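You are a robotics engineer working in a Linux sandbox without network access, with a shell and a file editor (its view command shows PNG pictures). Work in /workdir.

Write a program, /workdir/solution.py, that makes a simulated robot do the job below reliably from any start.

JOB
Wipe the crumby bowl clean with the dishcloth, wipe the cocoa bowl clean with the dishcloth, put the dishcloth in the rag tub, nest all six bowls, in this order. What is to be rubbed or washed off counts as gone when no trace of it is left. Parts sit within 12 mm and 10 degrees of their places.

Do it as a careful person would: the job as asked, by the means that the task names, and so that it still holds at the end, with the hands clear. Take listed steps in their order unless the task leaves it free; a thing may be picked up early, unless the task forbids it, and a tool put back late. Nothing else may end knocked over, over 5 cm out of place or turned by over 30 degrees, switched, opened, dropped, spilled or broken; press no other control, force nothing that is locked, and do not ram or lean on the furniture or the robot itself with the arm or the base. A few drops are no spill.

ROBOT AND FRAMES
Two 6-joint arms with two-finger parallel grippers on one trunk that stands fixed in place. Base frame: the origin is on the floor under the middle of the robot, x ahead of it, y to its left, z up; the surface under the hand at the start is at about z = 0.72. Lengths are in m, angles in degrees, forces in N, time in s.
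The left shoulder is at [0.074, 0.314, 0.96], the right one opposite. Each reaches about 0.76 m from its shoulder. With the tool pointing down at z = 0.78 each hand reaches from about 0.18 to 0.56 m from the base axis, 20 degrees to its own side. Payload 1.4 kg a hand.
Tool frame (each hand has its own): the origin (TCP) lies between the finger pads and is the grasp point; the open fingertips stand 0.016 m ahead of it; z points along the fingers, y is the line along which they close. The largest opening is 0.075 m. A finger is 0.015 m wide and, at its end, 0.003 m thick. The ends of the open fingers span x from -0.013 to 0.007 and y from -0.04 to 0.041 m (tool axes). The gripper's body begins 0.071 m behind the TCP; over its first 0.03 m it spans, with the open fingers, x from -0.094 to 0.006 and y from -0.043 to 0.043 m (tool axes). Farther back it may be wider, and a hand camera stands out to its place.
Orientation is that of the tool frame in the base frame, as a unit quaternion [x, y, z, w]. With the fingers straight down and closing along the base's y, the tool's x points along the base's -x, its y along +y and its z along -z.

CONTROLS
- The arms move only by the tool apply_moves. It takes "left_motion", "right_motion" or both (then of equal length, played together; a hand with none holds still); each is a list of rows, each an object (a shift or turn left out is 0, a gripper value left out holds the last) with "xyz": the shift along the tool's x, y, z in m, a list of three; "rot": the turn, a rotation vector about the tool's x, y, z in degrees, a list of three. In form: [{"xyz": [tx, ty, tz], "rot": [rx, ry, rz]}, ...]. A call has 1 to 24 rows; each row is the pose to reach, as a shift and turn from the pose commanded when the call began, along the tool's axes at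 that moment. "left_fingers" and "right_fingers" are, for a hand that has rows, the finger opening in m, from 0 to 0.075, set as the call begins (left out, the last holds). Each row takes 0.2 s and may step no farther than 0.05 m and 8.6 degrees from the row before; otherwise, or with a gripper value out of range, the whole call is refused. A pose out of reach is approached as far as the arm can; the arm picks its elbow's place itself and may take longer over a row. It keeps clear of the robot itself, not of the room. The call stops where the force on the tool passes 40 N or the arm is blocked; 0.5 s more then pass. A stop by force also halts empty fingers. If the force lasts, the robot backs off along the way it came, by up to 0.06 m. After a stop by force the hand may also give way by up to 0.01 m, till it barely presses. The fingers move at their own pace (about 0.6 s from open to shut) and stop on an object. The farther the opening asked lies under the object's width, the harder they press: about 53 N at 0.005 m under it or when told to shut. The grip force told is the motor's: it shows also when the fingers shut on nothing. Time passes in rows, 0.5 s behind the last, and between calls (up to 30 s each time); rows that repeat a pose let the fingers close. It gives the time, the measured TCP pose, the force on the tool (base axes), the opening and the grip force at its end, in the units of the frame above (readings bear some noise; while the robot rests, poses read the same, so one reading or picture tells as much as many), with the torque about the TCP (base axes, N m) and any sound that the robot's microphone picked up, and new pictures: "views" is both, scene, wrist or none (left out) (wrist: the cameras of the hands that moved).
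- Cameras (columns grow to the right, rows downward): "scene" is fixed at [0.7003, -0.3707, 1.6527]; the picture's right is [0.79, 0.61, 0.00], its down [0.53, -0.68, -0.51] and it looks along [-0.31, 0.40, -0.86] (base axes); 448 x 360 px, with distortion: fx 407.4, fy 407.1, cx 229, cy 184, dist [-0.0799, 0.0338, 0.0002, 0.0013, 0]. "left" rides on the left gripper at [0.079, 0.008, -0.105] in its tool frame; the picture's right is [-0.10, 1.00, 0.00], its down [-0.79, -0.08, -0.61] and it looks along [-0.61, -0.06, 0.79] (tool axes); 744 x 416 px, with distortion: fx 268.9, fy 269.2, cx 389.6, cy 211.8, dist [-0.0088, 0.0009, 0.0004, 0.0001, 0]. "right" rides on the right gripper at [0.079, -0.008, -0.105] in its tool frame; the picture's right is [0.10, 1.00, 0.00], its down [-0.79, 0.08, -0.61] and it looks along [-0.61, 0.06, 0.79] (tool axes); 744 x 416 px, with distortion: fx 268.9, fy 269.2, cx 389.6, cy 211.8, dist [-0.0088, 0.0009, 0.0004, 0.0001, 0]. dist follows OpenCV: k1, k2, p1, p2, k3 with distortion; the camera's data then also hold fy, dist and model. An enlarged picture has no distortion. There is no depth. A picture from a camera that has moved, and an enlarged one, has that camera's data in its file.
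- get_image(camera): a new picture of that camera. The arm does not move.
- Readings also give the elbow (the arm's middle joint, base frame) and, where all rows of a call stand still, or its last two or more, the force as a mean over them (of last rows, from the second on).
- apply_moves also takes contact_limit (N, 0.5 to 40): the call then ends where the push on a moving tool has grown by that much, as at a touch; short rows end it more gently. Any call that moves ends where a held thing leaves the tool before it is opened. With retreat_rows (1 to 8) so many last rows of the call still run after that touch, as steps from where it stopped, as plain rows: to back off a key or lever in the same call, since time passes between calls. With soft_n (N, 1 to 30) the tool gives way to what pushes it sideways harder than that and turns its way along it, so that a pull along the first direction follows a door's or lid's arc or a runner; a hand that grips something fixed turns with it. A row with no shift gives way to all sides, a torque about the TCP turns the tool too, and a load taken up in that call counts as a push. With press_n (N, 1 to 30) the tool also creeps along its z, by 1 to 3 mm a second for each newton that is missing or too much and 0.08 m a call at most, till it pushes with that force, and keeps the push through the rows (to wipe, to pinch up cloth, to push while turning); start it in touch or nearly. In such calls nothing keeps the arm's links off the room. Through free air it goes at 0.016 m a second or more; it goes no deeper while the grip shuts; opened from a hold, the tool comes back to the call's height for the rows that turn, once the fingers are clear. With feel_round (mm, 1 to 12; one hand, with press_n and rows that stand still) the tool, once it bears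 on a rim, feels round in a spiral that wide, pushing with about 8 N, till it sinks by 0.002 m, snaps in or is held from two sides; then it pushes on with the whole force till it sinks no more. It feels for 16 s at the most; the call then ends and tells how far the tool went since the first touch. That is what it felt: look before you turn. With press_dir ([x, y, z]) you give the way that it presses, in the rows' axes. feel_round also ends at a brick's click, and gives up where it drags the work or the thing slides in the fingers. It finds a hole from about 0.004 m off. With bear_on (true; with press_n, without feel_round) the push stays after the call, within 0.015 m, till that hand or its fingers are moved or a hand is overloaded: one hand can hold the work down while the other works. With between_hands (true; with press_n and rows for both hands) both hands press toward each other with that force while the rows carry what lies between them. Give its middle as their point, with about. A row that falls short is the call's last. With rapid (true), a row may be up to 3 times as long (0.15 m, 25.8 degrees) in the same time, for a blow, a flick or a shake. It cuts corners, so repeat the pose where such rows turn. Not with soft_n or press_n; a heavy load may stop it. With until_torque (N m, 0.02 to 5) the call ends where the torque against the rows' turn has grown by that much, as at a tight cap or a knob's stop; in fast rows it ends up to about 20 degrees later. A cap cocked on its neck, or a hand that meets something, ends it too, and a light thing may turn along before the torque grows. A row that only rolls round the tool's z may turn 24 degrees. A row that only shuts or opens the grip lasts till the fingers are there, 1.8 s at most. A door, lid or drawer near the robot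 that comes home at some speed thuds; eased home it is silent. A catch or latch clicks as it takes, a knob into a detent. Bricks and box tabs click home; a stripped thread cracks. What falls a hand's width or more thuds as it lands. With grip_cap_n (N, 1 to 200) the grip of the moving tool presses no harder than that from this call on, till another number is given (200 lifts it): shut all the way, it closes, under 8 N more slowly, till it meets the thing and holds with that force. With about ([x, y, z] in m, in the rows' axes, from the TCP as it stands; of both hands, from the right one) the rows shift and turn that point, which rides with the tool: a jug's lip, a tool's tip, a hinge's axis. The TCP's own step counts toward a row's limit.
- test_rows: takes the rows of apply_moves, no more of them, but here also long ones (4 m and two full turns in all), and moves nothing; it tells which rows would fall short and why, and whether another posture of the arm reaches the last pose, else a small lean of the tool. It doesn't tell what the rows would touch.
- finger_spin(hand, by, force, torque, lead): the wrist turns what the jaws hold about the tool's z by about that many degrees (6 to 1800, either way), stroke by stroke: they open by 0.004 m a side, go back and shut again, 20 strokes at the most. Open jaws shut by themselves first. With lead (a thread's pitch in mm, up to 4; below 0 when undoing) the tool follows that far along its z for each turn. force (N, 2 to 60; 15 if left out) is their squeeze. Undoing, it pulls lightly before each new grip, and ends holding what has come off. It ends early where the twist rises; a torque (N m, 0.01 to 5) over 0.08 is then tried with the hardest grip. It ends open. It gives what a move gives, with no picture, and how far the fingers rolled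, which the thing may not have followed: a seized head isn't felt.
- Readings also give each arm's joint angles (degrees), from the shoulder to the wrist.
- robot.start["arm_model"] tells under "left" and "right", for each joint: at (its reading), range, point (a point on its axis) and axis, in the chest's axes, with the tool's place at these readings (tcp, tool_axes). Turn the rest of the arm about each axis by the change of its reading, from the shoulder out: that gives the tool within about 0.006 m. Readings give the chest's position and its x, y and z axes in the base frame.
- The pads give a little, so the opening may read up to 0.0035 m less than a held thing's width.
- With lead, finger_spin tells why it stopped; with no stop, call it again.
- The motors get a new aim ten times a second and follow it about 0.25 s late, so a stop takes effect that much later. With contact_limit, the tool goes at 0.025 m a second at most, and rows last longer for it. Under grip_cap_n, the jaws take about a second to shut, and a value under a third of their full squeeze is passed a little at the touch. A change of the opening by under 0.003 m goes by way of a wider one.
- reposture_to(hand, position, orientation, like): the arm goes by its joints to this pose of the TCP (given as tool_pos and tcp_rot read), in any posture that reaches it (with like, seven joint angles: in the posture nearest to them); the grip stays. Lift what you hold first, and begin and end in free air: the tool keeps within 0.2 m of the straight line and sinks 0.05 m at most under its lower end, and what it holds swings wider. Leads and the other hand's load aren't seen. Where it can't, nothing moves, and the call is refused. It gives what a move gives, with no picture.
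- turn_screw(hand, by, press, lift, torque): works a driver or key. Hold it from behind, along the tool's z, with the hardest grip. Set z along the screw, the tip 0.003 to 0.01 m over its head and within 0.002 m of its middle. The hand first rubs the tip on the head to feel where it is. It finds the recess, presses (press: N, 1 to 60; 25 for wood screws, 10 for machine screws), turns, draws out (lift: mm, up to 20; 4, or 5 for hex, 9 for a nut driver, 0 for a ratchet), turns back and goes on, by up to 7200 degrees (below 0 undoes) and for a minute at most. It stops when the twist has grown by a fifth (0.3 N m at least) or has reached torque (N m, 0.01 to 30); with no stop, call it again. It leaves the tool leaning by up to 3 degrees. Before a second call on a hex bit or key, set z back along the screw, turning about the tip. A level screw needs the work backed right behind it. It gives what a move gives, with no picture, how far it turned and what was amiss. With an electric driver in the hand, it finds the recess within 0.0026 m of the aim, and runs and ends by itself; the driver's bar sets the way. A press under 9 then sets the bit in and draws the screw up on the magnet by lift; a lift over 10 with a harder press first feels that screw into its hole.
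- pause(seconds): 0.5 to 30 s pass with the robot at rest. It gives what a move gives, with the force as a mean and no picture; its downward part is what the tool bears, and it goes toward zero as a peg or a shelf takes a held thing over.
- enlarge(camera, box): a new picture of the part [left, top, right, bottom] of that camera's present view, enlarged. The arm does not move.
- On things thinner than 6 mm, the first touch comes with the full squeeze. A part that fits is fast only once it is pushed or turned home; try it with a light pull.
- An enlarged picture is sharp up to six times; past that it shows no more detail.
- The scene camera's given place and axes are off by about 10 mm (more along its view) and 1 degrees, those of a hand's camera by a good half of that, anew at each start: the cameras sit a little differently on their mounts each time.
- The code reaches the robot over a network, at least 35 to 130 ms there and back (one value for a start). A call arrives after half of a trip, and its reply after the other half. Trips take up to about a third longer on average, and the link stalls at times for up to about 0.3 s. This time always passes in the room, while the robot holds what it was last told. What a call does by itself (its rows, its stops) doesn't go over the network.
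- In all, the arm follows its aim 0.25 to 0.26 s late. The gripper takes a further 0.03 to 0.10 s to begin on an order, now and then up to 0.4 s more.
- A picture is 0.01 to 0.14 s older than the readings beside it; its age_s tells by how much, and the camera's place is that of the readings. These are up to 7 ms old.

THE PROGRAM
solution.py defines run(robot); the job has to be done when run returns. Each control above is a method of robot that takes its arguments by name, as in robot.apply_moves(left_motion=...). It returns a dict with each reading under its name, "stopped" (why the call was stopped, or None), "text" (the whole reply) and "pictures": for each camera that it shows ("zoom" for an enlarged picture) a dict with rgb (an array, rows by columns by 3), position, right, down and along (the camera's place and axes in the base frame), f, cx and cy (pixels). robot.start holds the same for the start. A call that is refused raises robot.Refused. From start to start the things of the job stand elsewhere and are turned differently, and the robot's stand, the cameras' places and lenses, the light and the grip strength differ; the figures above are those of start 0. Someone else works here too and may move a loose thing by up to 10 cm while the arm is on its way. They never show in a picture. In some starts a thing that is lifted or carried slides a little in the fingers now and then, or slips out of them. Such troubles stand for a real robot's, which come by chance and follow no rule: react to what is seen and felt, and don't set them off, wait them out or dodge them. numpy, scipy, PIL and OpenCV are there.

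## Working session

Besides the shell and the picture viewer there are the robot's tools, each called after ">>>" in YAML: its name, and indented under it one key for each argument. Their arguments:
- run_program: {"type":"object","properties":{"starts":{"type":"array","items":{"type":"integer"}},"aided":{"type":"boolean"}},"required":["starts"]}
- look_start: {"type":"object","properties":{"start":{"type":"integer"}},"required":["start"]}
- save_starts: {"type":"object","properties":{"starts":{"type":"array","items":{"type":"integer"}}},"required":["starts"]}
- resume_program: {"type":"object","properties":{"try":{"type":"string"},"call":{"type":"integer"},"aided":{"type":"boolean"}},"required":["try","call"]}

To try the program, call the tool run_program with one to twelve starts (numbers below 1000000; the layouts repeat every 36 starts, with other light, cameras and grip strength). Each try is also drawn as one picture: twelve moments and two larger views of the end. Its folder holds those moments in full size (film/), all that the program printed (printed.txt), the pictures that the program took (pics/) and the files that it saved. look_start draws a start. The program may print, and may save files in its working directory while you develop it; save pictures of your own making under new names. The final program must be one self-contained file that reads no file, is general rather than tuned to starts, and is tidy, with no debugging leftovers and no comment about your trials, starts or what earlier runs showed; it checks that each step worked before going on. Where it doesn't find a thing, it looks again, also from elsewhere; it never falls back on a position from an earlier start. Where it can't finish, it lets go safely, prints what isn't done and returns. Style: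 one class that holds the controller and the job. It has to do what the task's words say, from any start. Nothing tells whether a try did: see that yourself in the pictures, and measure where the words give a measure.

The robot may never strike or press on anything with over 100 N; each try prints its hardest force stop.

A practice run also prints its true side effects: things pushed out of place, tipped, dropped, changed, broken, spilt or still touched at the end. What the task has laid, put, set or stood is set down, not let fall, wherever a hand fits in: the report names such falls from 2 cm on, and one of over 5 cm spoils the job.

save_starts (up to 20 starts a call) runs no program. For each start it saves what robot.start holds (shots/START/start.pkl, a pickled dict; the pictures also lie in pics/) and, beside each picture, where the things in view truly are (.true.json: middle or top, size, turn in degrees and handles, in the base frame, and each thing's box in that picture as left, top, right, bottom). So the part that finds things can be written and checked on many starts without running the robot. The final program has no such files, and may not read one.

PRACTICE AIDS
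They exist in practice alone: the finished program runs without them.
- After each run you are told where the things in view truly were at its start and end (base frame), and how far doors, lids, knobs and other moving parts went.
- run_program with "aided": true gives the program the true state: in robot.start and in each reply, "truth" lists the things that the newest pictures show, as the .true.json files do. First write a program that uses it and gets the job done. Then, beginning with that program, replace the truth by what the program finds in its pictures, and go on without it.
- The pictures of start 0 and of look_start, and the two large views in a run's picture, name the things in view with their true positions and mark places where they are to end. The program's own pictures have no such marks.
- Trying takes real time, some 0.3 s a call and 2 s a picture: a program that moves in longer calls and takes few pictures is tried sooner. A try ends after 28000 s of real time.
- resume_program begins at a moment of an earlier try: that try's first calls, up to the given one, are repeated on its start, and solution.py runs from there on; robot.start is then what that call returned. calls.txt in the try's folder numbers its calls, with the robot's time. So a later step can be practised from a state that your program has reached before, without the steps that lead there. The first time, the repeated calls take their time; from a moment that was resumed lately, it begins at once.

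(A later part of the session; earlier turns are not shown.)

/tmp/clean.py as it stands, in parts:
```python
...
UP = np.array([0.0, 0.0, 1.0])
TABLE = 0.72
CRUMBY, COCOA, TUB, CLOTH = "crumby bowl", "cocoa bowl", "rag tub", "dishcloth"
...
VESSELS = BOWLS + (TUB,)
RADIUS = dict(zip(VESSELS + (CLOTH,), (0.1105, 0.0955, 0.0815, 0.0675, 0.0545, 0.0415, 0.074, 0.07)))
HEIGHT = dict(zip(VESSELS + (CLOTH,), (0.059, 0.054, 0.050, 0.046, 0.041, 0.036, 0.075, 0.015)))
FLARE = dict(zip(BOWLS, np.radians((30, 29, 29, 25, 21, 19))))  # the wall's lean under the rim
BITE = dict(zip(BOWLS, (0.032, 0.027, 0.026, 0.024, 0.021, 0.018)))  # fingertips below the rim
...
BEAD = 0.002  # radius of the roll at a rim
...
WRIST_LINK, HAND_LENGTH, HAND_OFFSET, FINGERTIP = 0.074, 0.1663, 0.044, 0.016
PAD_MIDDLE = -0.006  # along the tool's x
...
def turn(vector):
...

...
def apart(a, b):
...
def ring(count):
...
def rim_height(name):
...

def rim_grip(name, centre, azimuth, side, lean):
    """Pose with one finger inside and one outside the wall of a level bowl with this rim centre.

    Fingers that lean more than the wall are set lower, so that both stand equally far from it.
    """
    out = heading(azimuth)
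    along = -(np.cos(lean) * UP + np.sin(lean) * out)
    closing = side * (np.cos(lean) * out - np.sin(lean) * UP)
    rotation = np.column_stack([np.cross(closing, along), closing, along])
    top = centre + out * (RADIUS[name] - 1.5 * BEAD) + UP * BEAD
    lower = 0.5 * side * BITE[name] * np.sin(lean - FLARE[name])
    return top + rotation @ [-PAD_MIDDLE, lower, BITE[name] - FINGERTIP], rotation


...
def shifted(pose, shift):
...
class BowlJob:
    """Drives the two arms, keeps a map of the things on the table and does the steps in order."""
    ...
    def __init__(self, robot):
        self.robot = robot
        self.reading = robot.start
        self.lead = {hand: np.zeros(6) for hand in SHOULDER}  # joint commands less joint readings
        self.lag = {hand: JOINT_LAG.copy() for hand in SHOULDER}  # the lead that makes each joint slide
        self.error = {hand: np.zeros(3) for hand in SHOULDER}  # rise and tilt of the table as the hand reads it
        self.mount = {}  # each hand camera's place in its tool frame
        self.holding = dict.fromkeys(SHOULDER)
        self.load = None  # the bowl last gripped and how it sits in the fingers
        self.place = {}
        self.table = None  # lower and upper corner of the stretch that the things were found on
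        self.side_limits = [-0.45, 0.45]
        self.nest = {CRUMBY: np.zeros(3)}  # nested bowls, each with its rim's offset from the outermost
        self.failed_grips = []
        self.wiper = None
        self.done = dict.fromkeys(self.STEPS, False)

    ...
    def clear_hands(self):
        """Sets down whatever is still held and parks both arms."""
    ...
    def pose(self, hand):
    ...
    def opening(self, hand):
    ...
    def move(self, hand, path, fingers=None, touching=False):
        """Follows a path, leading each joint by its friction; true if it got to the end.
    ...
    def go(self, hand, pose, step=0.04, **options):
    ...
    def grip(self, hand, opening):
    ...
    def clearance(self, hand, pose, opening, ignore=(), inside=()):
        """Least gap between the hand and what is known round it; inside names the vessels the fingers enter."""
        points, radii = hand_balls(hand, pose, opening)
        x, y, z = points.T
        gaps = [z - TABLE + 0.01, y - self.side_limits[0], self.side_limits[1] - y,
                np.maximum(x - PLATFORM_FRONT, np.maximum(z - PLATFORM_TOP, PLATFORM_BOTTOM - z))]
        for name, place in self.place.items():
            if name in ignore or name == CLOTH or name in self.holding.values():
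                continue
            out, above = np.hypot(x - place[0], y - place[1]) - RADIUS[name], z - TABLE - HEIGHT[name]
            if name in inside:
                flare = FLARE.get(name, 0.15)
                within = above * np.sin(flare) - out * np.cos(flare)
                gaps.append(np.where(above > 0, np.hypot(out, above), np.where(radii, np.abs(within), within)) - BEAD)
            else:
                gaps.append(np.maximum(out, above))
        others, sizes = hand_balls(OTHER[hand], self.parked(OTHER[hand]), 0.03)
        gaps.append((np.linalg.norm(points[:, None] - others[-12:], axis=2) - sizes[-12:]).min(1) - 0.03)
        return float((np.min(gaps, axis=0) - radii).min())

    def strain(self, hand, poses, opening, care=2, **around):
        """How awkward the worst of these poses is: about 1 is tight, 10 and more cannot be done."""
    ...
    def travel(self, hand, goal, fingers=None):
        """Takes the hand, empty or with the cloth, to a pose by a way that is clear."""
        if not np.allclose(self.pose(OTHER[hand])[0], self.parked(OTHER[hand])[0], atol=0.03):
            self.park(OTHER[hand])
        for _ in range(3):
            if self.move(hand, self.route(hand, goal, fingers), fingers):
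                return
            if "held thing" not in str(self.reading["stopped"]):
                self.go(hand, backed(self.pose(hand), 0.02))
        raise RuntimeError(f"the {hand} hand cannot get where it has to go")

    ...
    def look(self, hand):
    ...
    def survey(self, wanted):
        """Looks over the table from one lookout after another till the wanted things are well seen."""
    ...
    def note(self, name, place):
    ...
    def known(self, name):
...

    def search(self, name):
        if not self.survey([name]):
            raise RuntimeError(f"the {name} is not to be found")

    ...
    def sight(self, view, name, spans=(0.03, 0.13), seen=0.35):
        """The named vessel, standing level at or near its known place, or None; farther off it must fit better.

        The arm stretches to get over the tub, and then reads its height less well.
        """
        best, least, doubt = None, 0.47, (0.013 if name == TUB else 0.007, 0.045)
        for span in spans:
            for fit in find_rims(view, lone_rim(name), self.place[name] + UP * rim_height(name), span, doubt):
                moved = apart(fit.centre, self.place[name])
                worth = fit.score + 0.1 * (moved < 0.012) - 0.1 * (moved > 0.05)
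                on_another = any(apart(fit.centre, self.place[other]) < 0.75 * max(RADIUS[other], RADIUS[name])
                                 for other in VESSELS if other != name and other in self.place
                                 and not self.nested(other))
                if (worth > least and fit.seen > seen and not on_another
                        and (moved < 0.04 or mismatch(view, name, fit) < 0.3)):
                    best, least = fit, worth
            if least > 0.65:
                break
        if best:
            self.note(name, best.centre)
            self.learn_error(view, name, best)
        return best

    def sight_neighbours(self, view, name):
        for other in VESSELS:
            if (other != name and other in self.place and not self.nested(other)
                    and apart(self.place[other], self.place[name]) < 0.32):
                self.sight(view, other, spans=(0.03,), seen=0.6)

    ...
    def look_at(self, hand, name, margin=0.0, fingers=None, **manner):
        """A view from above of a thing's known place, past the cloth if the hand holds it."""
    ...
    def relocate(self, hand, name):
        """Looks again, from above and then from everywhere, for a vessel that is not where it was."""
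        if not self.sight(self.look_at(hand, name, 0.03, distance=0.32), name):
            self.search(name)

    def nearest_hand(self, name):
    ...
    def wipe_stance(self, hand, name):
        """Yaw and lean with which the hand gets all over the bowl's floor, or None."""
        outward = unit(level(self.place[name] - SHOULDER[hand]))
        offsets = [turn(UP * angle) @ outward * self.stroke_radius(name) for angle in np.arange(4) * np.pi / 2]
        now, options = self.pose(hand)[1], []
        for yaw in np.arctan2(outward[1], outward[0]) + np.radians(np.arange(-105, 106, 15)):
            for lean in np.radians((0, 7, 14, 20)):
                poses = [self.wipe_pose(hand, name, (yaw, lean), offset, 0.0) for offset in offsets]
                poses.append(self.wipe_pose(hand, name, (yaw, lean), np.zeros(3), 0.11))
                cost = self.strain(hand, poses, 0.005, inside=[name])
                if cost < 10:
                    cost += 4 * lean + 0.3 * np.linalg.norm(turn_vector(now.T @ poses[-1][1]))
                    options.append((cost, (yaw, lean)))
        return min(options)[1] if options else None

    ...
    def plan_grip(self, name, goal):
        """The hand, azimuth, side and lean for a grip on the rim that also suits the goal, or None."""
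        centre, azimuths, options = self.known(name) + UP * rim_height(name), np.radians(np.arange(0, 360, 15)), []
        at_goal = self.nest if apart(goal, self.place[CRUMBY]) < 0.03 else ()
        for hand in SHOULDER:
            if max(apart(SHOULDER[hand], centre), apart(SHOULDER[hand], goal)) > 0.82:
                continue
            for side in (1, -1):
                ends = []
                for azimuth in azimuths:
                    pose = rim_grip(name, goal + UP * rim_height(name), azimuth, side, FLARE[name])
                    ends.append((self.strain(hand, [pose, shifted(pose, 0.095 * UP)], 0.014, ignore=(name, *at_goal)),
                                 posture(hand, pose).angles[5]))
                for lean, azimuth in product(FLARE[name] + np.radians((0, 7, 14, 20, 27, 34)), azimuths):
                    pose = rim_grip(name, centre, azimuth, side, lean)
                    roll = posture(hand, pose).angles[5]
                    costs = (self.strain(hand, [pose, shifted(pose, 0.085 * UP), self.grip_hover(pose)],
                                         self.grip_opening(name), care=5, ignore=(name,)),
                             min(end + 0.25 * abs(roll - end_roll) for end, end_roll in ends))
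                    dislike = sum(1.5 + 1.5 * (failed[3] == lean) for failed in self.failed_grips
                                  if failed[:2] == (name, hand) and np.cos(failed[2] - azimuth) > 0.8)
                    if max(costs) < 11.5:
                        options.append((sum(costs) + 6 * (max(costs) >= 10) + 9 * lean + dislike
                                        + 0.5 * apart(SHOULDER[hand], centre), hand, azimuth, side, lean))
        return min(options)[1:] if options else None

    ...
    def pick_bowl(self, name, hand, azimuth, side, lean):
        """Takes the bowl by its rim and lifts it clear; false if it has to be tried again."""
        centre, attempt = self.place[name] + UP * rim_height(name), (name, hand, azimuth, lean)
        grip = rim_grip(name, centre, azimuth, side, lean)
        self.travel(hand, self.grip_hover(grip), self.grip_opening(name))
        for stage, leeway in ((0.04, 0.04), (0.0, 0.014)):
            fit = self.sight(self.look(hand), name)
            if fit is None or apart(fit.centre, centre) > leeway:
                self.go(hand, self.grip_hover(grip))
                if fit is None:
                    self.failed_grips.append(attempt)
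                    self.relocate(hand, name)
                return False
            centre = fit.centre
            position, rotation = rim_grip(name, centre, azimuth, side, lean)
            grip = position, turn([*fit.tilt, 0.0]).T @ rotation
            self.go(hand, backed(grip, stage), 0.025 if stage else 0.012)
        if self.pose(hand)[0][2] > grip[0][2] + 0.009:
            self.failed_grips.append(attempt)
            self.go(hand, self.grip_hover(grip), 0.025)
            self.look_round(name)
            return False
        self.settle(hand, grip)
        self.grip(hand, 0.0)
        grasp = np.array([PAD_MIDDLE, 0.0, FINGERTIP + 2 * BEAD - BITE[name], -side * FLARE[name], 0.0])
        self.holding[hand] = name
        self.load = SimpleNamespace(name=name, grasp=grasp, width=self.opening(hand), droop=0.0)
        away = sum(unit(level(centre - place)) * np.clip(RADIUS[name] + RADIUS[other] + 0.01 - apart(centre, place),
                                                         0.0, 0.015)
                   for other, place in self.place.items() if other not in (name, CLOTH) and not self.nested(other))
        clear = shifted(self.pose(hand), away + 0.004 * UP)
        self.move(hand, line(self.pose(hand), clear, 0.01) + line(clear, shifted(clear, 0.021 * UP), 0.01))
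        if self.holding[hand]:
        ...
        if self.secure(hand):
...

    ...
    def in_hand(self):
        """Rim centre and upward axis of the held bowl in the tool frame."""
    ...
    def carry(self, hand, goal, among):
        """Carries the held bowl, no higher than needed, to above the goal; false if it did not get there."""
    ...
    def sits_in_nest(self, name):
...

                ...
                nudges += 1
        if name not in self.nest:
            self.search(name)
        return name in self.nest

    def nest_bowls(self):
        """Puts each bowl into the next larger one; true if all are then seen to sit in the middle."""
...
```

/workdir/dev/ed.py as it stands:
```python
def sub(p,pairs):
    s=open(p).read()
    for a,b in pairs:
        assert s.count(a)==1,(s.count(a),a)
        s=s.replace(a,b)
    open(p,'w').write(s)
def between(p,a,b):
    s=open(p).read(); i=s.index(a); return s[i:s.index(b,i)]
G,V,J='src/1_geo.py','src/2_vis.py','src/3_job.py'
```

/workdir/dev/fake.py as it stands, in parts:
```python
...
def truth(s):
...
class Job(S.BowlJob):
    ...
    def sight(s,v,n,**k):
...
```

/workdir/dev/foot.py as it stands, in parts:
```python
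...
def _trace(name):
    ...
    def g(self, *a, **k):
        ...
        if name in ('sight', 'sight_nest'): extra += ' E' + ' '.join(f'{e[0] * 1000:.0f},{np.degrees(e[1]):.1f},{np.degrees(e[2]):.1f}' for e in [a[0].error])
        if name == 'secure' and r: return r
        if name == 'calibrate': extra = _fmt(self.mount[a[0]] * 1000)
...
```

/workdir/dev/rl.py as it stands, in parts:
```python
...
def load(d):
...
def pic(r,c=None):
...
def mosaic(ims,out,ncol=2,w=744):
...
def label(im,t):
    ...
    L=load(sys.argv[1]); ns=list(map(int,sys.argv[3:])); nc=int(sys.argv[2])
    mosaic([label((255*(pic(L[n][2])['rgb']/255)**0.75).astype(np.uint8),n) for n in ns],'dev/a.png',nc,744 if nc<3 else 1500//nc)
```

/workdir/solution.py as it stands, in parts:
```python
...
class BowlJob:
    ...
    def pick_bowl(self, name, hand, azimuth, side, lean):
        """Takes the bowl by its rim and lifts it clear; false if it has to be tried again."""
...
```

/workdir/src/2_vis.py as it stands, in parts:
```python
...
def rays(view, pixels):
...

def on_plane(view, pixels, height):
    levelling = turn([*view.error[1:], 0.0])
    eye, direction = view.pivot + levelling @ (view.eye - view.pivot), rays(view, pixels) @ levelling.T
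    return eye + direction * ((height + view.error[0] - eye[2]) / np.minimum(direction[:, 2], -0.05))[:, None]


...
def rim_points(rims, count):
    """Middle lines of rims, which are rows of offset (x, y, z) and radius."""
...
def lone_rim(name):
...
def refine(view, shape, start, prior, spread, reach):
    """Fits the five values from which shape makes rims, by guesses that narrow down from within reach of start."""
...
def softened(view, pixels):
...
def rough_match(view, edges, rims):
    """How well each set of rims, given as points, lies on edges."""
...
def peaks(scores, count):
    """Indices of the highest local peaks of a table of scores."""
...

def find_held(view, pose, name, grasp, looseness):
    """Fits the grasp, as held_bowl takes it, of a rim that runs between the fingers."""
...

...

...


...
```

```bash
cd /workdir && PYTHONPATH=dev python - <<'E'
from ed import *
sub(G,[('''def rim_grip(name, centre, azimuth, side, lean):
    """Pose with one finger inside and one outside the wall of a level bowl with this rim centre.
''','''def rim_grip(name, centre, azimuth, side, lean, tilt=(0.0, 0.0)):
    """Pose with one finger inside and one outside the wall of a bowl with this rim centre and tilt.
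'''),
('''    top = centre + out * (RADIUS[name] - 1.5 * BEAD) + UP * BEAD
    lower = 0.5 * side * BITE[name] * np.sin(lean - FLARE[name])
    return top + rotation @ [-PAD_MIDDLE, lower, BITE[name] - FINGERTIP], rotation
''','''    top, tipped = out * (RADIUS[name] - 1.5 * BEAD) + UP * BEAD, turn([*tilt, 0.0])
    lower = 0.5 * side * BITE[name] * np.sin(lean - FLARE[name])
    return centre + tipped @ (top + rotation @ [-PAD_MIDDLE, lower, BITE[name] - FINGERTIP]), tipped @ rotation
''')])
sub(V,[('''def on_plane(view, pixels, height):
    levelling = turn([*view.error[1:], 0.0])
    eye, direction = view.pivot + levelling @ (view.eye - view.pivot), rays(view, pixels) @ levelling.T
    return eye + direction * ((height + view.error[0] - eye[2]) / np.minimum(direction[:, 2], -0.05))[:, None]
''','''def levelled(view):
    """The view with the known rise and tilt of the hand's readings taken out."""
    levelling = turn([*view.error[1:], 0.0])
    eye = view.pivot + levelling @ (view.eye - view.pivot) - UP * view.error[0]
    return SimpleNamespace(**{**vars(view), "eye": eye, "axes": view.axes @ levelling.T})


def on_plane(view, pixels, height):
    view = levelled(view)
    direction = rays(view, pixels)
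    return view.eye + direction * ((height - view.eye[2]) / np.minimum(direction[:, 2], -0.05))[:, None]
'''),
('''def find_held(view''','''def lattice(*axes):
    return np.stack(np.meshgrid(*axes, indexing="ij"), -1)


def find_askew(views, name, centres, tilts, count):
    """The rim, with one of a grid of centres and one of these tilts, on which all views agree best."""
    circle, views, tables = rim_points(lone_rim(name), 300), [levelled(view) for view in views], []

    def shape(values, stride=1):
        return values[:3] + circle[:, ::stride] @ turn([*values[3:], 0.0]).T

    for view in views:
        edges = softened(view, 0.003 * view.f[0] / np.linalg.norm(centres.mean(axis=(0, 1, 2)) - view.eye))
        tables.append(np.array([rough_match(view, edges, centres[..., None, None, :] + shape(np.r_[0, 0, 0, tilt], 12))
                                for tilt in tilts], np.float32))
    scores = np.min([tables[0]] + [maximum_filter(table, (1, 3, 3, 1)) for table in tables[1:]], axis=0)
    spread, found = np.array([0.02, 0.02, 0.008, 0.1, 0.1]), []
    for at in peaks(scores.max(axis=0), count):
        guess = np.r_[centres[at], tilts[scores[(..., *at)].argmax()]]
        fits = [refine(view, shape, guess, guess, spread, 0.009) for view in views]
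        states = np.array([fit.state for fit in fits])
        discord = np.linalg.norm(np.ptp(states, axis=0) / [0.012, 0.012, 0.015, 0.25, 0.25])
        found.append(SimpleNamespace(centre=states.mean(axis=0)[:3], tilt=states.mean(axis=0)[3:], fits=fits, rough=scores.max(axis=0)[at],
                                     score=min(fit.score for fit in fits) - 0.1 * discord ** 2))
    find_askew.found = found
    return max(found, key=lambda fit: fit.score)


def find_held(view''')])
E
cat > dev/x_drop.py <<'E'
def _drop(job):
    """nest only; opens the fingers once per bowl somewhere on the way, then takes picture pairs"""
    g = np.random.default_rng(int(abs(job.pose('left')[0].sum()) * 1e5) + int(job.robot.start['pictures']['left']['rgb'].sum()) % 1000); carry = BowlJob.carry; dropped = set()
    def carry2(self, hand, goal, among):
        name = self.load.name
        if name in dropped or not among: return carry(self, hand, goal, among)
        dropped.add(name); move = self.move
        def move2(h, path, **k):
            del self.move
            want = g.uniform(0.025, 0.135)
            d = [apart(p[0] + p[1] @ self.in_hand[0], goal) for p in path]
            n = next(i for i, x in enumerate(d) if x < want)
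            f = (d[n - 1] - want) / (d[n - 1] - d[n])
            self.move(h, path[:n] + [(path[n - 1][0] + f * (path[n][0] - path[n - 1][0]), path[n][1])])
            self.grip(h, 0.02); self.grip(h, 0.0); self.robot.get_image(camera='scene')
            t, c = self.robot.truth[name], self.robot.truth[CRUMBY]
            print(self.robot.n, 'DROP', name, round(want, 3), np.round((np.array(t['centre']) - c['centre']) * 1000), 'tilt', t['tilt'], 'w', self.opening(h), file=_dbg)
            return False
        self.move = move2
        return carry(self, hand, goal, among)
    BowlJob.carry = carry2
    try:
        job.survey(VESSELS + (CLOTH,))
        print('nest', job.nest_bowls())
    except (RuntimeError, job.robot.Refused) as trouble:
        print('STOP', trouble)
    job.clear_hands()
_EXPERIMENT = _drop
_TRACED += ['search_askew', 'sight_askew']
E
python - <<'E'
import sys; sys.path.insert(0,'/workdir/dev')
import os; os.chdir('/workdir')
from rl import *
L=load('032_start218')
print([t for t in L[0][2]['truth'] if 'bowl' in t['name']][:2])
print(json.load(open(sorted(glob.glob('runs/033_start333/pics/*.json'))[80])))
E
```

```text
[{'name': 'crumby bowl', 'centre': [0.563, -0.01, 0.75], 'size': [0.221, 0.221, 0.059], 'yaw': -90.0, 'tilt': 0, 'foot_top_z': [0.72, 0.779]}, {'name': 'cocoa bowl', 'centre': [0.421, -0.231, 0.747], 'size': [0.191, 0.191, 0.054], 'yaw': -93.0, 'tilt': 0, 'foot_top_z': [0.72, 0.775]}]
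{'position': [0.181, -0.0895, 1.0755], 'right': [-0.0945, 0.9955, 0.0038], 'down': [0.7924, 0.0729, 0.6056], 'along': [0.6026, 0.0603, -0.7958], 'f': 268.9, 'cx': 389.6, 'cy': 211.8, 'fy': 269.2, 'dist': [-0.0088, 0.0009, 0.0004, 0.0001, 0], 'model': 'radial', 'age_s': 0.041}
```

```bash
cd /workdir && PYTHONPATH=dev python - <<'E'
from ed import *
sub(J,[('''        self.place = {}
''','''        self.place = {}
        self.perch = {name: np.zeros(3) for name in VESSELS}  # rise and tilt of a bowl that lies on other things
'''),
('''            out, above = np.hypot(x - place[0], y - place[1]) - RADIUS[name], z - TABLE - HEIGHT[name]
''','''            top = TABLE + HEIGHT[name] + self.perch[name][0] + RADIUS[name] * np.hypot(*self.perch[name][1:])
            out, above = np.hypot(x - place[0], y - place[1]) - RADIUS[name], z - top
'''),
('''    def search(self, name):
''','''    def rim_centre(self, name):
        return self.known(name) + UP * (rim_height(name) + self.perch[name][0])

    def search(self, name):
'''),
('''        best, least, doubt = None, 0.47, (0.013 if name == TUB else 0.007, 0.045)
''','''        if self.perch[name].any():
            return self.sight_askew(view, name)
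        best, least, doubt = None, 0.47, (0.013 if name == TUB else 0.007, 0.045)
'''),
('''    def sight_neighbours(self, view, name):
''','''    def sight_askew(self, view, name):
        """Like sight, for a bowl that is known to lie on other things."""
        across, steps = np.arange(-7, 8) * 0.004, np.arange(-1, 2)
        tilts = self.perch[name][1:] + 0.1 * lattice(steps, steps).reshape(-1, 2)
        fit = find_askew([view], name, self.rim_centre(name) + lattice(across, across, 0.008 * steps), tilts, 4)
        if not self.note_askew(name, fit):
            return None
        return SimpleNamespace(centre=fit.centre + UP * view.error[0], tilt=view.error[1:])

    def search_askew(self, hand, view, name):
        """With a second view from a step aside, looks for a bowl that lies on other things; true if it is found."""
        start, opening = self.pose(hand), self.opening(hand)
        way = min(ring(8), key=lambda way: self.strain(hand, [shifted(start, 0.08 * way)], opening)
                  - 3 * abs(way @ view.axes[0]))
        self.go(hand, shifted(start, 0.08 * way))
        across, steps = np.arange(-20, 21) * 0.005, np.arange(-3, 4) * 0.21
        centres = self.rim_centre(name) + lattice(across, across, np.arange(7) * 0.012)
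        tilts = [tilt for tilt in lattice(steps, steps).reshape(-1, 2) if np.hypot(*tilt) < 0.7]
        return self.note_askew(name, find_askew([view, self.look(hand)], name, centres, tilts, 12))

    def note_askew(self, name, fit):
        """Takes a good fit into the map; a bowl that is hardly raised or tipped counts as standing."""
        if fit.score > 0.5:
            perch = np.r_[fit.centre[2] - rim_height(name), fit.tilt]
            self.perch[name] = perch * (perch[0] > 0.009 or np.hypot(*fit.tilt) > 0.13)
            self.note(name, fit.centre)
        return fit.score > 0.5

    def sight_neighbours(self, view, name):
'''),
('''        """Looks again, from above and then from everywhere, for a vessel that is not where it was."""
        if not self.sight(self.look_at(hand, name, 0.03, distance=0.32), name):
            self.search(name)
''','''        """Looks again, from above and then from everywhere, for a vessel that is not where or as it was."""
        view = self.look_at(hand, name, 0.03, distance=0.32)
        self.perch[name] = np.zeros(3)
        if not self.sight(view, name) and (name == TUB or not self.search_askew(hand, view, name)):
            self.search(name)
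'''),
('''        """Yaw and lean with which the hand gets all over the bowl's floor, or None."""
''','''        """Yaw and lean with which the hand gets all over the floor of a bowl that stands on the table, or None."""
        if self.perch[name].any():
            return None
'''),
('''        for _ in range(3):
            view = self.look_at(self.nearest_hand(name), name, 0.03, distance=0.33)
            if self.sight(view, name):
                return self.sight_neighbours(view, name)
            self.search(name)
''','''        for _ in range(3):
            view = self.look_at(self.nearest_hand(name), name, 0.03, distance=0.33)
            if self.sight(view, name):
                return self.sight_neighbours(view, name)
            self.relocate(self.nearest_hand(name), name)
'''),
('''        centre, azimuths, options = self.known(name) + UP * rim_height(name), np.radians(np.arange(0, 360, 15)), []
''','''        centre, azimuths, options = self.rim_centre(name), np.radians(np.arange(0, 360, 15)), []
'''),
('''                    pose = rim_grip(name, centre, azimuth, side, lean)
''','''                    pose = rim_grip(name, centre, azimuth, side, lean, self.perch[name][1:])
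'''),
('''        centre, attempt = self.place[name] + UP * rim_height(name), (name, hand, azimuth, lean)
        grip = rim_grip(name, centre, azimuth, side, lean)
''','''        centre, attempt = self.rim_centre(name), (name, hand, azimuth, lean)
        grip = rim_grip(name, centre, azimuth, side, lean, self.perch[name][1:])
'''),
('''            position, rotation = rim_grip(name, centre, azimuth, side, lean)
''','''            position, rotation = rim_grip(name, centre, azimuth, side, lean, self.perch[name][1:])
'''),
('''        clear = shifted(self.pose(hand), away + 0.004 * UP)
''','''        clear = shifted(self.pose(hand), away * (not self.perch[name].any()) + 0.004 * UP)
        self.perch[name] = np.zeros(3)
'''),
('''        if name not in self.nest:
            self.search(name)
''','''        if name not in self.nest:
            self.relocate(hand, name)
'''),
])
E
sed -i "s/        if name == 'secure' and r: return r/        if name in ('search_askew', 'sight_askew', 'relocate') and nm in rb.truth: extra = f\"perch{np.round(self.perch[nm] * [1000, 57.3, 57.3], 1).tolist()} at{_fmt(self.place[nm])} TRUE{rb.truth[nm]['centre']} t{rb.truth[nm]['tilt']} \" + str([round(float(f.score), 2) for f in getattr(find_askew, 'found', [])])\n&/" dev/foot.py
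dev/build.sh dev dev/x_drop.py; awk 'length>120' src/*.py; OMP_NUM_THREADS=1 python dev/fake.py 5 1008 | cut -c1-120
```

```text
        found.append(SimpleNamespace(centre=states.mean(axis=0)[:3], tilt=states.mean(axis=0)[3:], fits=fits, rough=scores.max(axis=0)[at],
5 cpu5 t286/49 n180 p68 free4.4  gap20  w20 Lr w0 Lr tub18/0.020 l0 N l0 r0 n l0 n l0 n l0 n l0 n 
1008 cpu5 t300/57 n189 p73 free1.0 wipe>hover_over>travel>move gap20  r0 crum->[0.47 0.12] [crum moved [0.54 0.06]] w20 
```

>>> run_program:
  starts: [182,183,184,185,186,187]
  aided: true

```text
start 182: the program ran to its end; ended at 434 s after 300 calls; force stops 0; side effects: none; picture: runs/034_start182/film.png
truly, at the start (base frame, m): dishcloth middle [0.415, -0.398, 0.725]; crumby bowl middle [0.563, -0.01, 0.75], turned -90.0 degrees; cocoa bowl middle [0.421, -0.231, 0.747], turned -93.0 degrees; rag tub top [0.736, -0.295, 0.724], turned -72.0 degrees; prep bowl middle [0.445, 0.186, 0.745], turned -93.0 degrees; prep bowl middle [0.8, 0.214, 0.743], turned -128.0 degrees; prep bowl middle [0.442, 0.38, 0.74], turned -35.0 degrees; prep bowl middle [0.379, 0.024, 0.738], turned -81.0 degrees
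truly, at the end (base frame, m): dishcloth middle [0.415, -0.398, 0.725]; crumby bowl middle [0.544, -0.121, 0.75], turned -27.0 degrees; cocoa bowl middle [0.557, -0.122, 0.752], turned 19.0 degrees; rag tub top [0.746, -0.307, 0.724], turned -78.0 degrees; prep bowl middle [0.565, -0.115, 0.754], turned 87.0 degrees; prep bowl middle [0.365, -0.04, 0.743], turned 15.0 degrees; prep bowl middle [0.442, 0.38, 0.74], turned -35.0 degrees; prep bowl middle [0.355, 0.063, 0.738], turned -102.0 degrees
STOP the medium prep bowl does not sit in the nest

start 183: the program ran to its end; ended at 303 s after 223 calls; force stops 0; side effects: none; picture: runs/034_start183/film.png
truly, at the start (base frame, m): dishcloth middle [0.365, -0.398, 0.725]; crumby bowl middle [0.513, -0.01, 0.75], turned -90.0 degrees; cocoa bowl middle [0.367, -0.231, 0.747], turned -87.0 degrees; rag tub top [0.645, -0.308, 0.724], turned -117.0 degrees; prep bowl middle [0.38, 0.186, 0.745], turned -91.0 degrees; prep bowl middle [0.56, 0.25, 0.743], turned 97.0 degrees; prep bowl middle [0.35, 0.376, 0.74], turned -39.0 degrees; prep bowl middle [0.337, 0.002, 0.738], turned -89.0 degrees
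truly, at the end (base frame, m): dishcloth middle [0.365, -0.398, 0.725]; crumby bowl middle [0.514, -0.009, 0.75], turned -91.0 degrees; cocoa bowl middle [0.514, -0.007, 0.749], turned -72.0 degrees; rag tub top [0.645, -0.308, 0.724], turned -117.0 degrees; prep bowl middle [0.516, -0.01, 0.749], turned -100.0 degrees; prep bowl middle [0.517, -0.007, 0.749], turned 115.0 degrees; prep bowl middle [0.516, -0.009, 0.749], turned -74.0 degrees; prep bowl middle [0.519, -0.01, 0.749], turned -74.0 degrees
truly, parts that move: pastry box lid flap turns from 90 (shut) to 0 (open) degrees: 0 at the start, 0 to 0 on the way, 0 at the end
nest True

start 184: the program ran to its end; ended at 193 s after 128 calls; force stops 0; side effects: none; picture: runs/034_start184/film.png
truly, at the start (base frame, m): dishcloth middle [0.365, -0.298, 0.725]; crumby bowl middle [0.513, 0.09, 0.75], turned -90.0 degrees; cocoa bowl middle [0.37, -0.112, 0.747], turned -90.0 degrees; rag tub top [0.612, -0.201, 0.724], turned -82.0 degrees; prep bowl middle [0.37, 0.28, 0.745], turned -90.0 degrees; prep bowl middle [0.69, 0.321, 0.743], turned 24.0 degrees; prep bowl middle [0.343, 0.469, 0.74], turned -154.0 degrees; prep bowl middle [0.329, 0.049, 0.738], turned -98.0 degrees; rag tub middle [0.612, -0.201, 0.758], turned -82.0 degrees
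truly, at the end (base frame, m): dishcloth middle [0.365, -0.298, 0.725]; crumby bowl middle [0.507, 0.089, 0.75], turned -84.0 degrees; cocoa bowl middle [0.51, 0.093, 0.749], turned -84.0 degrees; rag tub top [0.612, -0.201, 0.724], turned -82.0 degrees; prep bowl middle [0.463, 0.165, 0.803], turned -101.0 degrees; prep bowl middle [0.69, 0.321, 0.743], turned 24.0 degrees; prep bowl middle [0.343, 0.469, 0.74], turned -154.0 degrees; prep bowl middle [0.329, 0.049, 0.738], turned -98.0 degrees; pastry box lid flap middle [0.47, -0.591, 0.721], turned to 0.0 degrees (shut 90.0, open 0.0); pastry box left lid wing middle [0.379, -0.684, 0.721], turned to 0.0 degrees (shut 90.0, open 0.0)
truly, parts that move: pastry box lid flap turns from 90 (shut) to 0 (open) degrees: 0 at the start, 0 to 0 on the way, 0 at the end; pastry box left lid wing turns from 90 (shut) to 0 (open) degrees: 0 at the start, 0 to 0 on the way, 0 at the end
STOP the crumby bowl is not to be found

start 185: the program ran to its end; ended at 367 s after 213 calls; force stops 0; side effects: none; picture: runs/034_start185/film.png
truly, at the start (base frame, m): dishcloth middle [0.315, -0.298, 0.725]; crumby bowl middle [0.463, 0.09, 0.75], turned -90.0 degrees; cocoa bowl middle [0.332, -0.11, 0.747], turned -90.0 degrees; rag tub top [0.532, -0.199, 0.724], turned -105.0 degrees; prep bowl middle [0.318, 0.326, 0.745], turned -74.0 degrees; prep bowl middle [0.515, 0.347, 0.743], turned 177.0 degrees; prep bowl middle [0.37, 0.507, 0.74], turned -101.0 degrees; prep bowl middle [0.294, 0.092, 0.738], turned -90.0 degrees; rag tub middle [0.532, -0.199, 0.758], turned -105.0 degrees
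truly, at the end (base frame, m): dishcloth middle [0.315, -0.298, 0.725]; crumby bowl middle [0.48, 0.106, 0.75], turned -94.0 degrees; cocoa bowl middle [0.478, 0.109, 0.749], turned -88.0 degrees; rag tub top [0.532, -0.199, 0.724], turned -105.0 degrees; prep bowl middle [0.477, 0.108, 0.749], turned -108.0 degrees; prep bowl middle [0.498, 0.255, 0.767], turned 175.0 degrees; prep bowl middle [0.37, 0.507, 0.74], turned -101.0 degrees; prep bowl middle [0.294, 0.092, 0.738], turned -90.0 degrees; pastry box lid flap middle [0.42, -0.591, 0.721], turned to 0.0 degrees (shut 90.0, open 0.0); rag tub middle [0.532, -0.199, 0.758], turned -105.0 degrees; pastry box left lid wing middle [0.329, -0.684, 0.721], turned to 0.0 degrees (shut 90.0, open 0.0)
truly, parts that move: pastry box lid flap turns from 90 (shut) to 0 (open) degrees: 0 at the start, 0 to 0 on the way, 0 at the end; pastry box left lid wing turns from 90 (shut) to 0 (open) degrees: 0 at the start, 0 to 0 on the way, 0 at the end
STOP the medium prep bowl does not sit in the nest

start 186: the program ran to its end; ended at 360 s after 264 calls; force stops 0; side effects: none; picture: runs/034_start186/film.png
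truly, at the start (base frame, m): dishcloth middle [0.365, -0.348, 0.725]; crumby bowl middle [0.513, 0.04, 0.75], turned -90.0 degrees; cocoa bowl middle [0.372, -0.183, 0.747], turned -85.0 degrees; rag tub top [0.65, -0.193, 0.724], turned -102.0 degrees; prep bowl middle [0.382, 0.239, 0.745], turned -87.0 degrees; prep bowl middle [0.651, 0.276, 0.743], turned 54.0 degrees; prep bowl middle [0.329, 0.443, 0.74], turned -16.0 degrees; prep bowl middle [0.318, -0.008, 0.738], turned -94.0 degrees; rag tub middle [0.65, -0.193, 0.758], turned -102.0 degrees; empty tray trolley middle [0.55, 0.87, 0.937], turned 0.0 degrees
truly, at the end (base frame, m): dishcloth middle [0.365, -0.348, 0.725]; crumby bowl middle [0.562, -0.012, 0.75], turned -85.0 degrees; cocoa bowl middle [0.562, -0.013, 0.749], turned -62.0 degrees; rag tub top [0.65, -0.193, 0.724], turned -102.0 degrees; prep bowl middle [0.563, -0.014, 0.749], turned -88.0 degrees; prep bowl middle [0.562, -0.012, 0.749], turned 40.0 degrees; prep bowl middle [0.563, -0.012, 0.749], turned -83.0 degrees; prep bowl middle [0.563, -0.008, 0.749], turned -150.0 degrees
truly, parts that move: pastry box lid flap turns from 90 (shut) to 0 (open) degrees: 0 at the start, 0 to 0 on the way, 0 at the end
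nest True

start 187: the program ran to its end; ended at 646 s after 380 calls; force stops 1, the hardest at 40 N; side effects: none; picture: runs/034_start187/film.png
truly, at the start (base frame, m): dishcloth middle [0.415, -0.248, 0.725]; crumby bowl middle [0.563, 0.14, 0.75], turned -90.0 degrees; cocoa bowl middle [0.415, -0.072, 0.747], turned -90.0 degrees; rag tub top [0.683, -0.105, 0.724], turned -103.0 degrees; prep bowl middle [0.398, 0.334, 0.745], turned -90.0 degrees; prep bowl middle [0.663, 0.432, 0.743], turned 167.0 degrees; prep bowl middle [0.476, 0.531, 0.74], turned 166.0 degrees; prep bowl middle [0.38, 0.087, 0.738], turned -92.0 degrees
truly, at the end (base frame, m): dishcloth middle [0.415, -0.248, 0.725]; crumby bowl middle [0.575, 0.121, 0.75], turned -89.0 degrees; cocoa bowl middle [0.575, 0.127, 0.749], turned -83.0 degrees; rag tub top [0.683, -0.105, 0.724], turned -103.0 degrees; prep bowl middle [0.573, 0.128, 0.749], turned -91.0 degrees; prep bowl middle [0.573, 0.129, 0.749], turned 157.0 degrees; prep bowl middle [0.577, 0.126, 0.749], turned 129.0 degrees; prep bowl middle [0.515, 0.136, 0.791], turned -81.0 degrees; pastry box left lid wing middle [0.429, -0.634, 0.721], turned to 0.0 degrees (shut 90.0, open 0.0); pastry box lid flap middle [0.52, -0.541, 0.721], turned to 0.0 degrees (shut 90.0, open 0.0)
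truly, parts that move: pastry box lid flap turns from 90 (shut) to 0 (open) degrees: 0 at the start, 0 to 0 on the way, 0 at the end; pastry box left lid wing turns from 90 (shut) to 0 (open) degrees: 0 at the start, 0 to 0 on the way, 0 at the end
STOP the tiny prep bowl does not sit in the nest
```

```bash
cd /workdir; cat > dev/drops.sh <<'E'
#!/bin/bash
for d in runs/$1_*; do echo "== $d"; grep -h "DROP\|search_askew\|pick_bowl.*False\| search \|!! .*force" $d/dbg.txt | sed 's/ prep bowl//; s/\[0\.[0-9]*, -\?0\.[0-9]*, 0\.0\]//' | cut -c1-${W:-175} | head -${N:-14}; done
E
chmod +x dev/drops.sh; dev/drops.sh 034
```

```text
== runs/034_start182
33 DROP cocoa bowl 0.057 [-2. -9.  1.] tilt 2 w 0.0
58 DROP large 0.133 [-57. 150.  21.] tilt 39 w 0.0
64-66 t94 search_askew left large -> True perch[49.7, 1.4, -0.7] at TRUE[0.502, 0.139, 0.771] t39 [0.66, 0.67, 0.61, 0.32, 0.44, 0.38, 0.35, 0.38, 0.28, -0.01, 0.38, 0.14]
59-66 t94 pick_bowl large left 2.880 -1 0.506 -> False 
76-78 t124 search_askew left large -> True perch[47.9, 1.2, 0.0] at TRUE[0.502, 0.139, 0.771] t39 [0.31, 0.19, 0.09, 0.57, 0.66, 0.29, 0.54, 0.32, 0.23, 0.24, 0.28, 0.29]
142-146 t203 pick_bowl large right 3.927 -1 0.506 -> False 
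179-183 t262 pick_bowl medium left 2.880 -1 0.785 -> False 
221 DROP medium 0.121 [-146.   21.   12.] tilt 54 w 0.0
227-229 t318 search_askew right medium -> True perch[59.6, -4.5, -0.9] at TRUE[0.535, -0.12, 0.769] t54 [0.55, 0.64, 0.68, 0.05, 0.44, 0.29, 0.11, 0.16, 0.04, 0.13, 0.1, 0.12]
222-229 t318 pick_bowl medium right 3.403 -1 0.436 -> False 
239-241 t352 search_askew right medium -> True perch[28.0, -8.1, -11.1] at TRUE[0.535, -0.12, 0.769] t54 [0.16, 0.54, 0.31, 0.12, 0.35, -0.26, 0.08, -0.22, -0.38, 0.09, 0.15, 
281-283 t405 search_askew right medium -> True perch[59.9, 3.0, -4.5] at TRUE[0.365, -0.04, 0.743] t0 [0.75, 0.41, 0.23, 0.22, 0.31, 0.0, 0.03, 0.2, 0.12, 0.09, 0.3, 0.26]
274-283 t405 pick_bowl medium right 4.189 -1 0.436 -> False 
283-292 t420 pick_bowl medium right 2.618 1 0.436 -> False 
== runs/034_start183
32 DROP cocoa bowl 0.103 [-48. -76.  57.] tilt 10 w 0.0065
88 DROP large 0.078 [-42.  59.  58.] tilt 5 w 0.0056
122 DROP medium 0.097 [14. 90. 53.] tilt 6 w 0.007
140 DROP small 0.08 [-30.  63.  45.] tilt 7 w 0.0
149-151 t207 search_askew left small -> True perch[51.6, 6.7, 2.5] at TRUE[0.484, 0.054, 0.795] t7 [0.72, 0.23, 0.1, 0.23, 0.17, 0.12, 0.14, -0.04, 0.28, 0.28, 0.3, 0.26]
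193 DROP tiny 0.12 [-160.    6.  -12.] tilt 0 w 0.0003
== runs/034_start184
33 DROP cocoa bowl 0.053 [-38. -46.  18.] tilt 26 w 0.0051
86 DROP large 0.089 [-44.  76.  53.] tilt 8 w 0.0
== runs/034_start185
34 DROP cocoa bowl 0.099 [-60. -85.  61.] tilt 7 w 0.0057
66 DROP large 0.043 [-3.  2. -1.] tilt 0 w 0.0
84 DROP medium 0.123 [ 18. 149.  17.] tilt 51 w 0.0001
90-92 t117 search_askew left medium -> True perch[57.7, -21.8, -15.1] at TRUE[0.498, 0.255, 0.767] t51 [0.62, 0.28, 0.29, 0.33, 0.3, -0.13, 0.13, -0.17, 0.07, -0.02, 0.13, 0.0
85-92 t117 pick_bowl medium left 1.833 1 0.436 -> False 
100-102 t138 search_askew left medium -> True perch[62.2, 20.5, -8.6] at TRUE[0.498, 0.255, 0.767] t51 [0.58, 0.39, 0.34, 0.43, 0.42, 0.31, 0.35, 0.26, 0.23, 0.13, 0.16, 0.27]
102-107 t146 pick_bowl medium left 2.618 1 0.436 -> False 
115-117 t165 search_askew left medium -> True perch[79.3, 6.5, -2.2] at TRUE[0.498, 0.255, 0.767] t51 [0.45, 0.69, 0.36, 0.33, 0.12, 0.18, 0.11, 0.1, -0.06, 0.08, 0.23, 0.2]
117-125 t176 pick_bowl medium left 2.618 1 0.436 -> False 
133-135 t196 search_askew left medium -> True perch[79.0, 7.0, -0.6] at TRUE[0.498, 0.255, 0.767] t51 [0.12, 0.68, 0.28, 0.42, 0.17, -0.03, 0.17, 0.16, 0.18, 0.17, 0.04, -0.2]
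135-144 t211 pick_bowl medium left 3.403 -1 0.436 -> False 
152-154 t233 search_askew left medium -> True perch[60.4, -2.6, -3.8] at TRUE[0.498, 0.255, 0.767] t51 [0.57, 0.49, 0.27, 0.36, 0.39, 0.38, 0.19, 0.1, 0.22, 0.08, 0.22, 0.23]
154-160 t246 pick_bowl medium right 4.189 -1 0.436 -> False 
170-172 t275 search_askew right medium -> True perch[60.6, 0.5, -4.0] at TRUE[0.498, 0.255, 0.767] t51 [0.62, 0.43, 0.43, 0.23, 0.37, -0.16, 0.23, 0.3, 0.2, 0.18, 0.23, 0.03]
== runs/034_start186
32 DROP cocoa bowl 0.03 [-22. -34.  38.] tilt 18 w 0.0057
87 DROP large 0.116 [-51. 105.  56.] tilt 5 w 0.0056
128 DROP medium 0.077 [15. 76. 59.] tilt 11 w 0.0065
161 DROP small 0.072 [-32.  57.  45.] tilt 8 w 0.0
172-174 t241 search_askew left small -> True perch[55.5, 5.5, 4.2] at TRUE[0.53, 0.045, 0.795] t8 [0.7, 0.65, 0.25, 0.27, 0.01, 0.13, 0.15, 0.21, 0.28, 0.18, 0.27, 0.27]
215 DROP tiny 0.117 [-154.    6.  -12.] tilt 0 w 0.0
216-219 t298 pick_bowl tiny right 3.142 1 0.332 -> False 
== runs/034_start187
42 DROP cocoa bowl 0.087 [-54. -74.  58.] tilt 13 w 0.006
75 DROP large 0.104 [-90. 133.  21.] tilt 40 w 0.0
84-86 t123 search_askew left large -> True perch[50.3, 0.1, 1.5] at TRUE[0.473, 0.273, 0.771] t40 [0.7, 0.53, 0.34, 0.56, 0.37, 0.23, 0.25, -0.02, -0.06, 0.42, 0.08, 0.35]
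105 !! stopped in row 4 (left hand): the force on the tool passed its limit at 40 N (the readings are from after the stop); the commanded pose is now the measured one
117-121 t184 pick_bowl large right 3.927 1 0.506 -> False 
162 DROP medium 0.117 [ 40. 124.  48.] tilt 12 w 0.0061
214 DROP small 0.075 [-27.  60.  44.] tilt 7 w 0.0
223-225 t325 search_askew left small -> True perch[54.1, 5.9, 3.1] at TRUE[0.548, 0.181, 0.794] t7 [0.69, 0.67, 0.27, 0.02, 0.29, 0.26, 0.13, 0.13, 0.2, 0.23, 0.17, -0.01]
254-258 t370 pick_bowl tiny left 2.618 -1 0.332 -> False 
272 DROP tiny 0.086 [-60.  15.  41.] tilt 9 w 0.0002
282-284 t416 search_askew left tiny -> True perch[52.6, 0.8, 6.4] at TRUE[0.515, 0.136, 0.791] t9 [0.08, 0.25, 0.23, -0.18, 0.3, 0.64, 0.35, 0.65, 0.25, -0.33, -0.16, 0.27]
284-289 t427 pick_bowl tiny left 2.880 1 0.332 -> False 
298-300 t455 search_askew left tiny -> True perch[55.0, 0.9, 5.8] at TRUE[0.515, 0.136, 0.791] t9 [0.31, 0.36, 0.58, 0.07, 0.25, 0.03, 0.1, -0.02, 0.14, 0.1, 0.18, 0.26]
300-305 t465 pick_bowl tiny left 2.880 1 0.332 -> False 
```

```bash
cd /workdir && cat > /tmp/m.py <<'E'
import sys; sys.path.insert(0,'dev')
from rl import *
ims=[]
for a in sys.argv[2:]:
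    r,n=a.split(':'); r=[d for d in os.listdir('runs') if d.startswith(r.replace('_','_start'))][0]; L=load(r)
    for k in n.split(','):
        im=(255*(pic(L[int(k)][2])['rgb']/255)**0.7).astype(np.uint8)
        ims.append(label(im[:,100:-100] if im.shape[1]>600 else im,f'{r[-3:]}:{k}'))
nc=int(sys.argv[1]); mosaic(ims,'dev/a.png',nc,1500//nc)
E
cp /tmp/m.py dev/m.py; grep -n "get_image" runs/034_start184/calls.txt | awk -F: '$1>84 && $1<96' | tr '\n' ' '; python dev/m.py 3 034_182:64,66,227 034_185:90,92 034_184:89 034_187:282,284,286
```

```text
86:86 113.7 s get_image 89:89 117.6 s get_image 91:91 122.7 s get_image 93:93 129.2 s get_image 95:95 130.9 s get_image 
```

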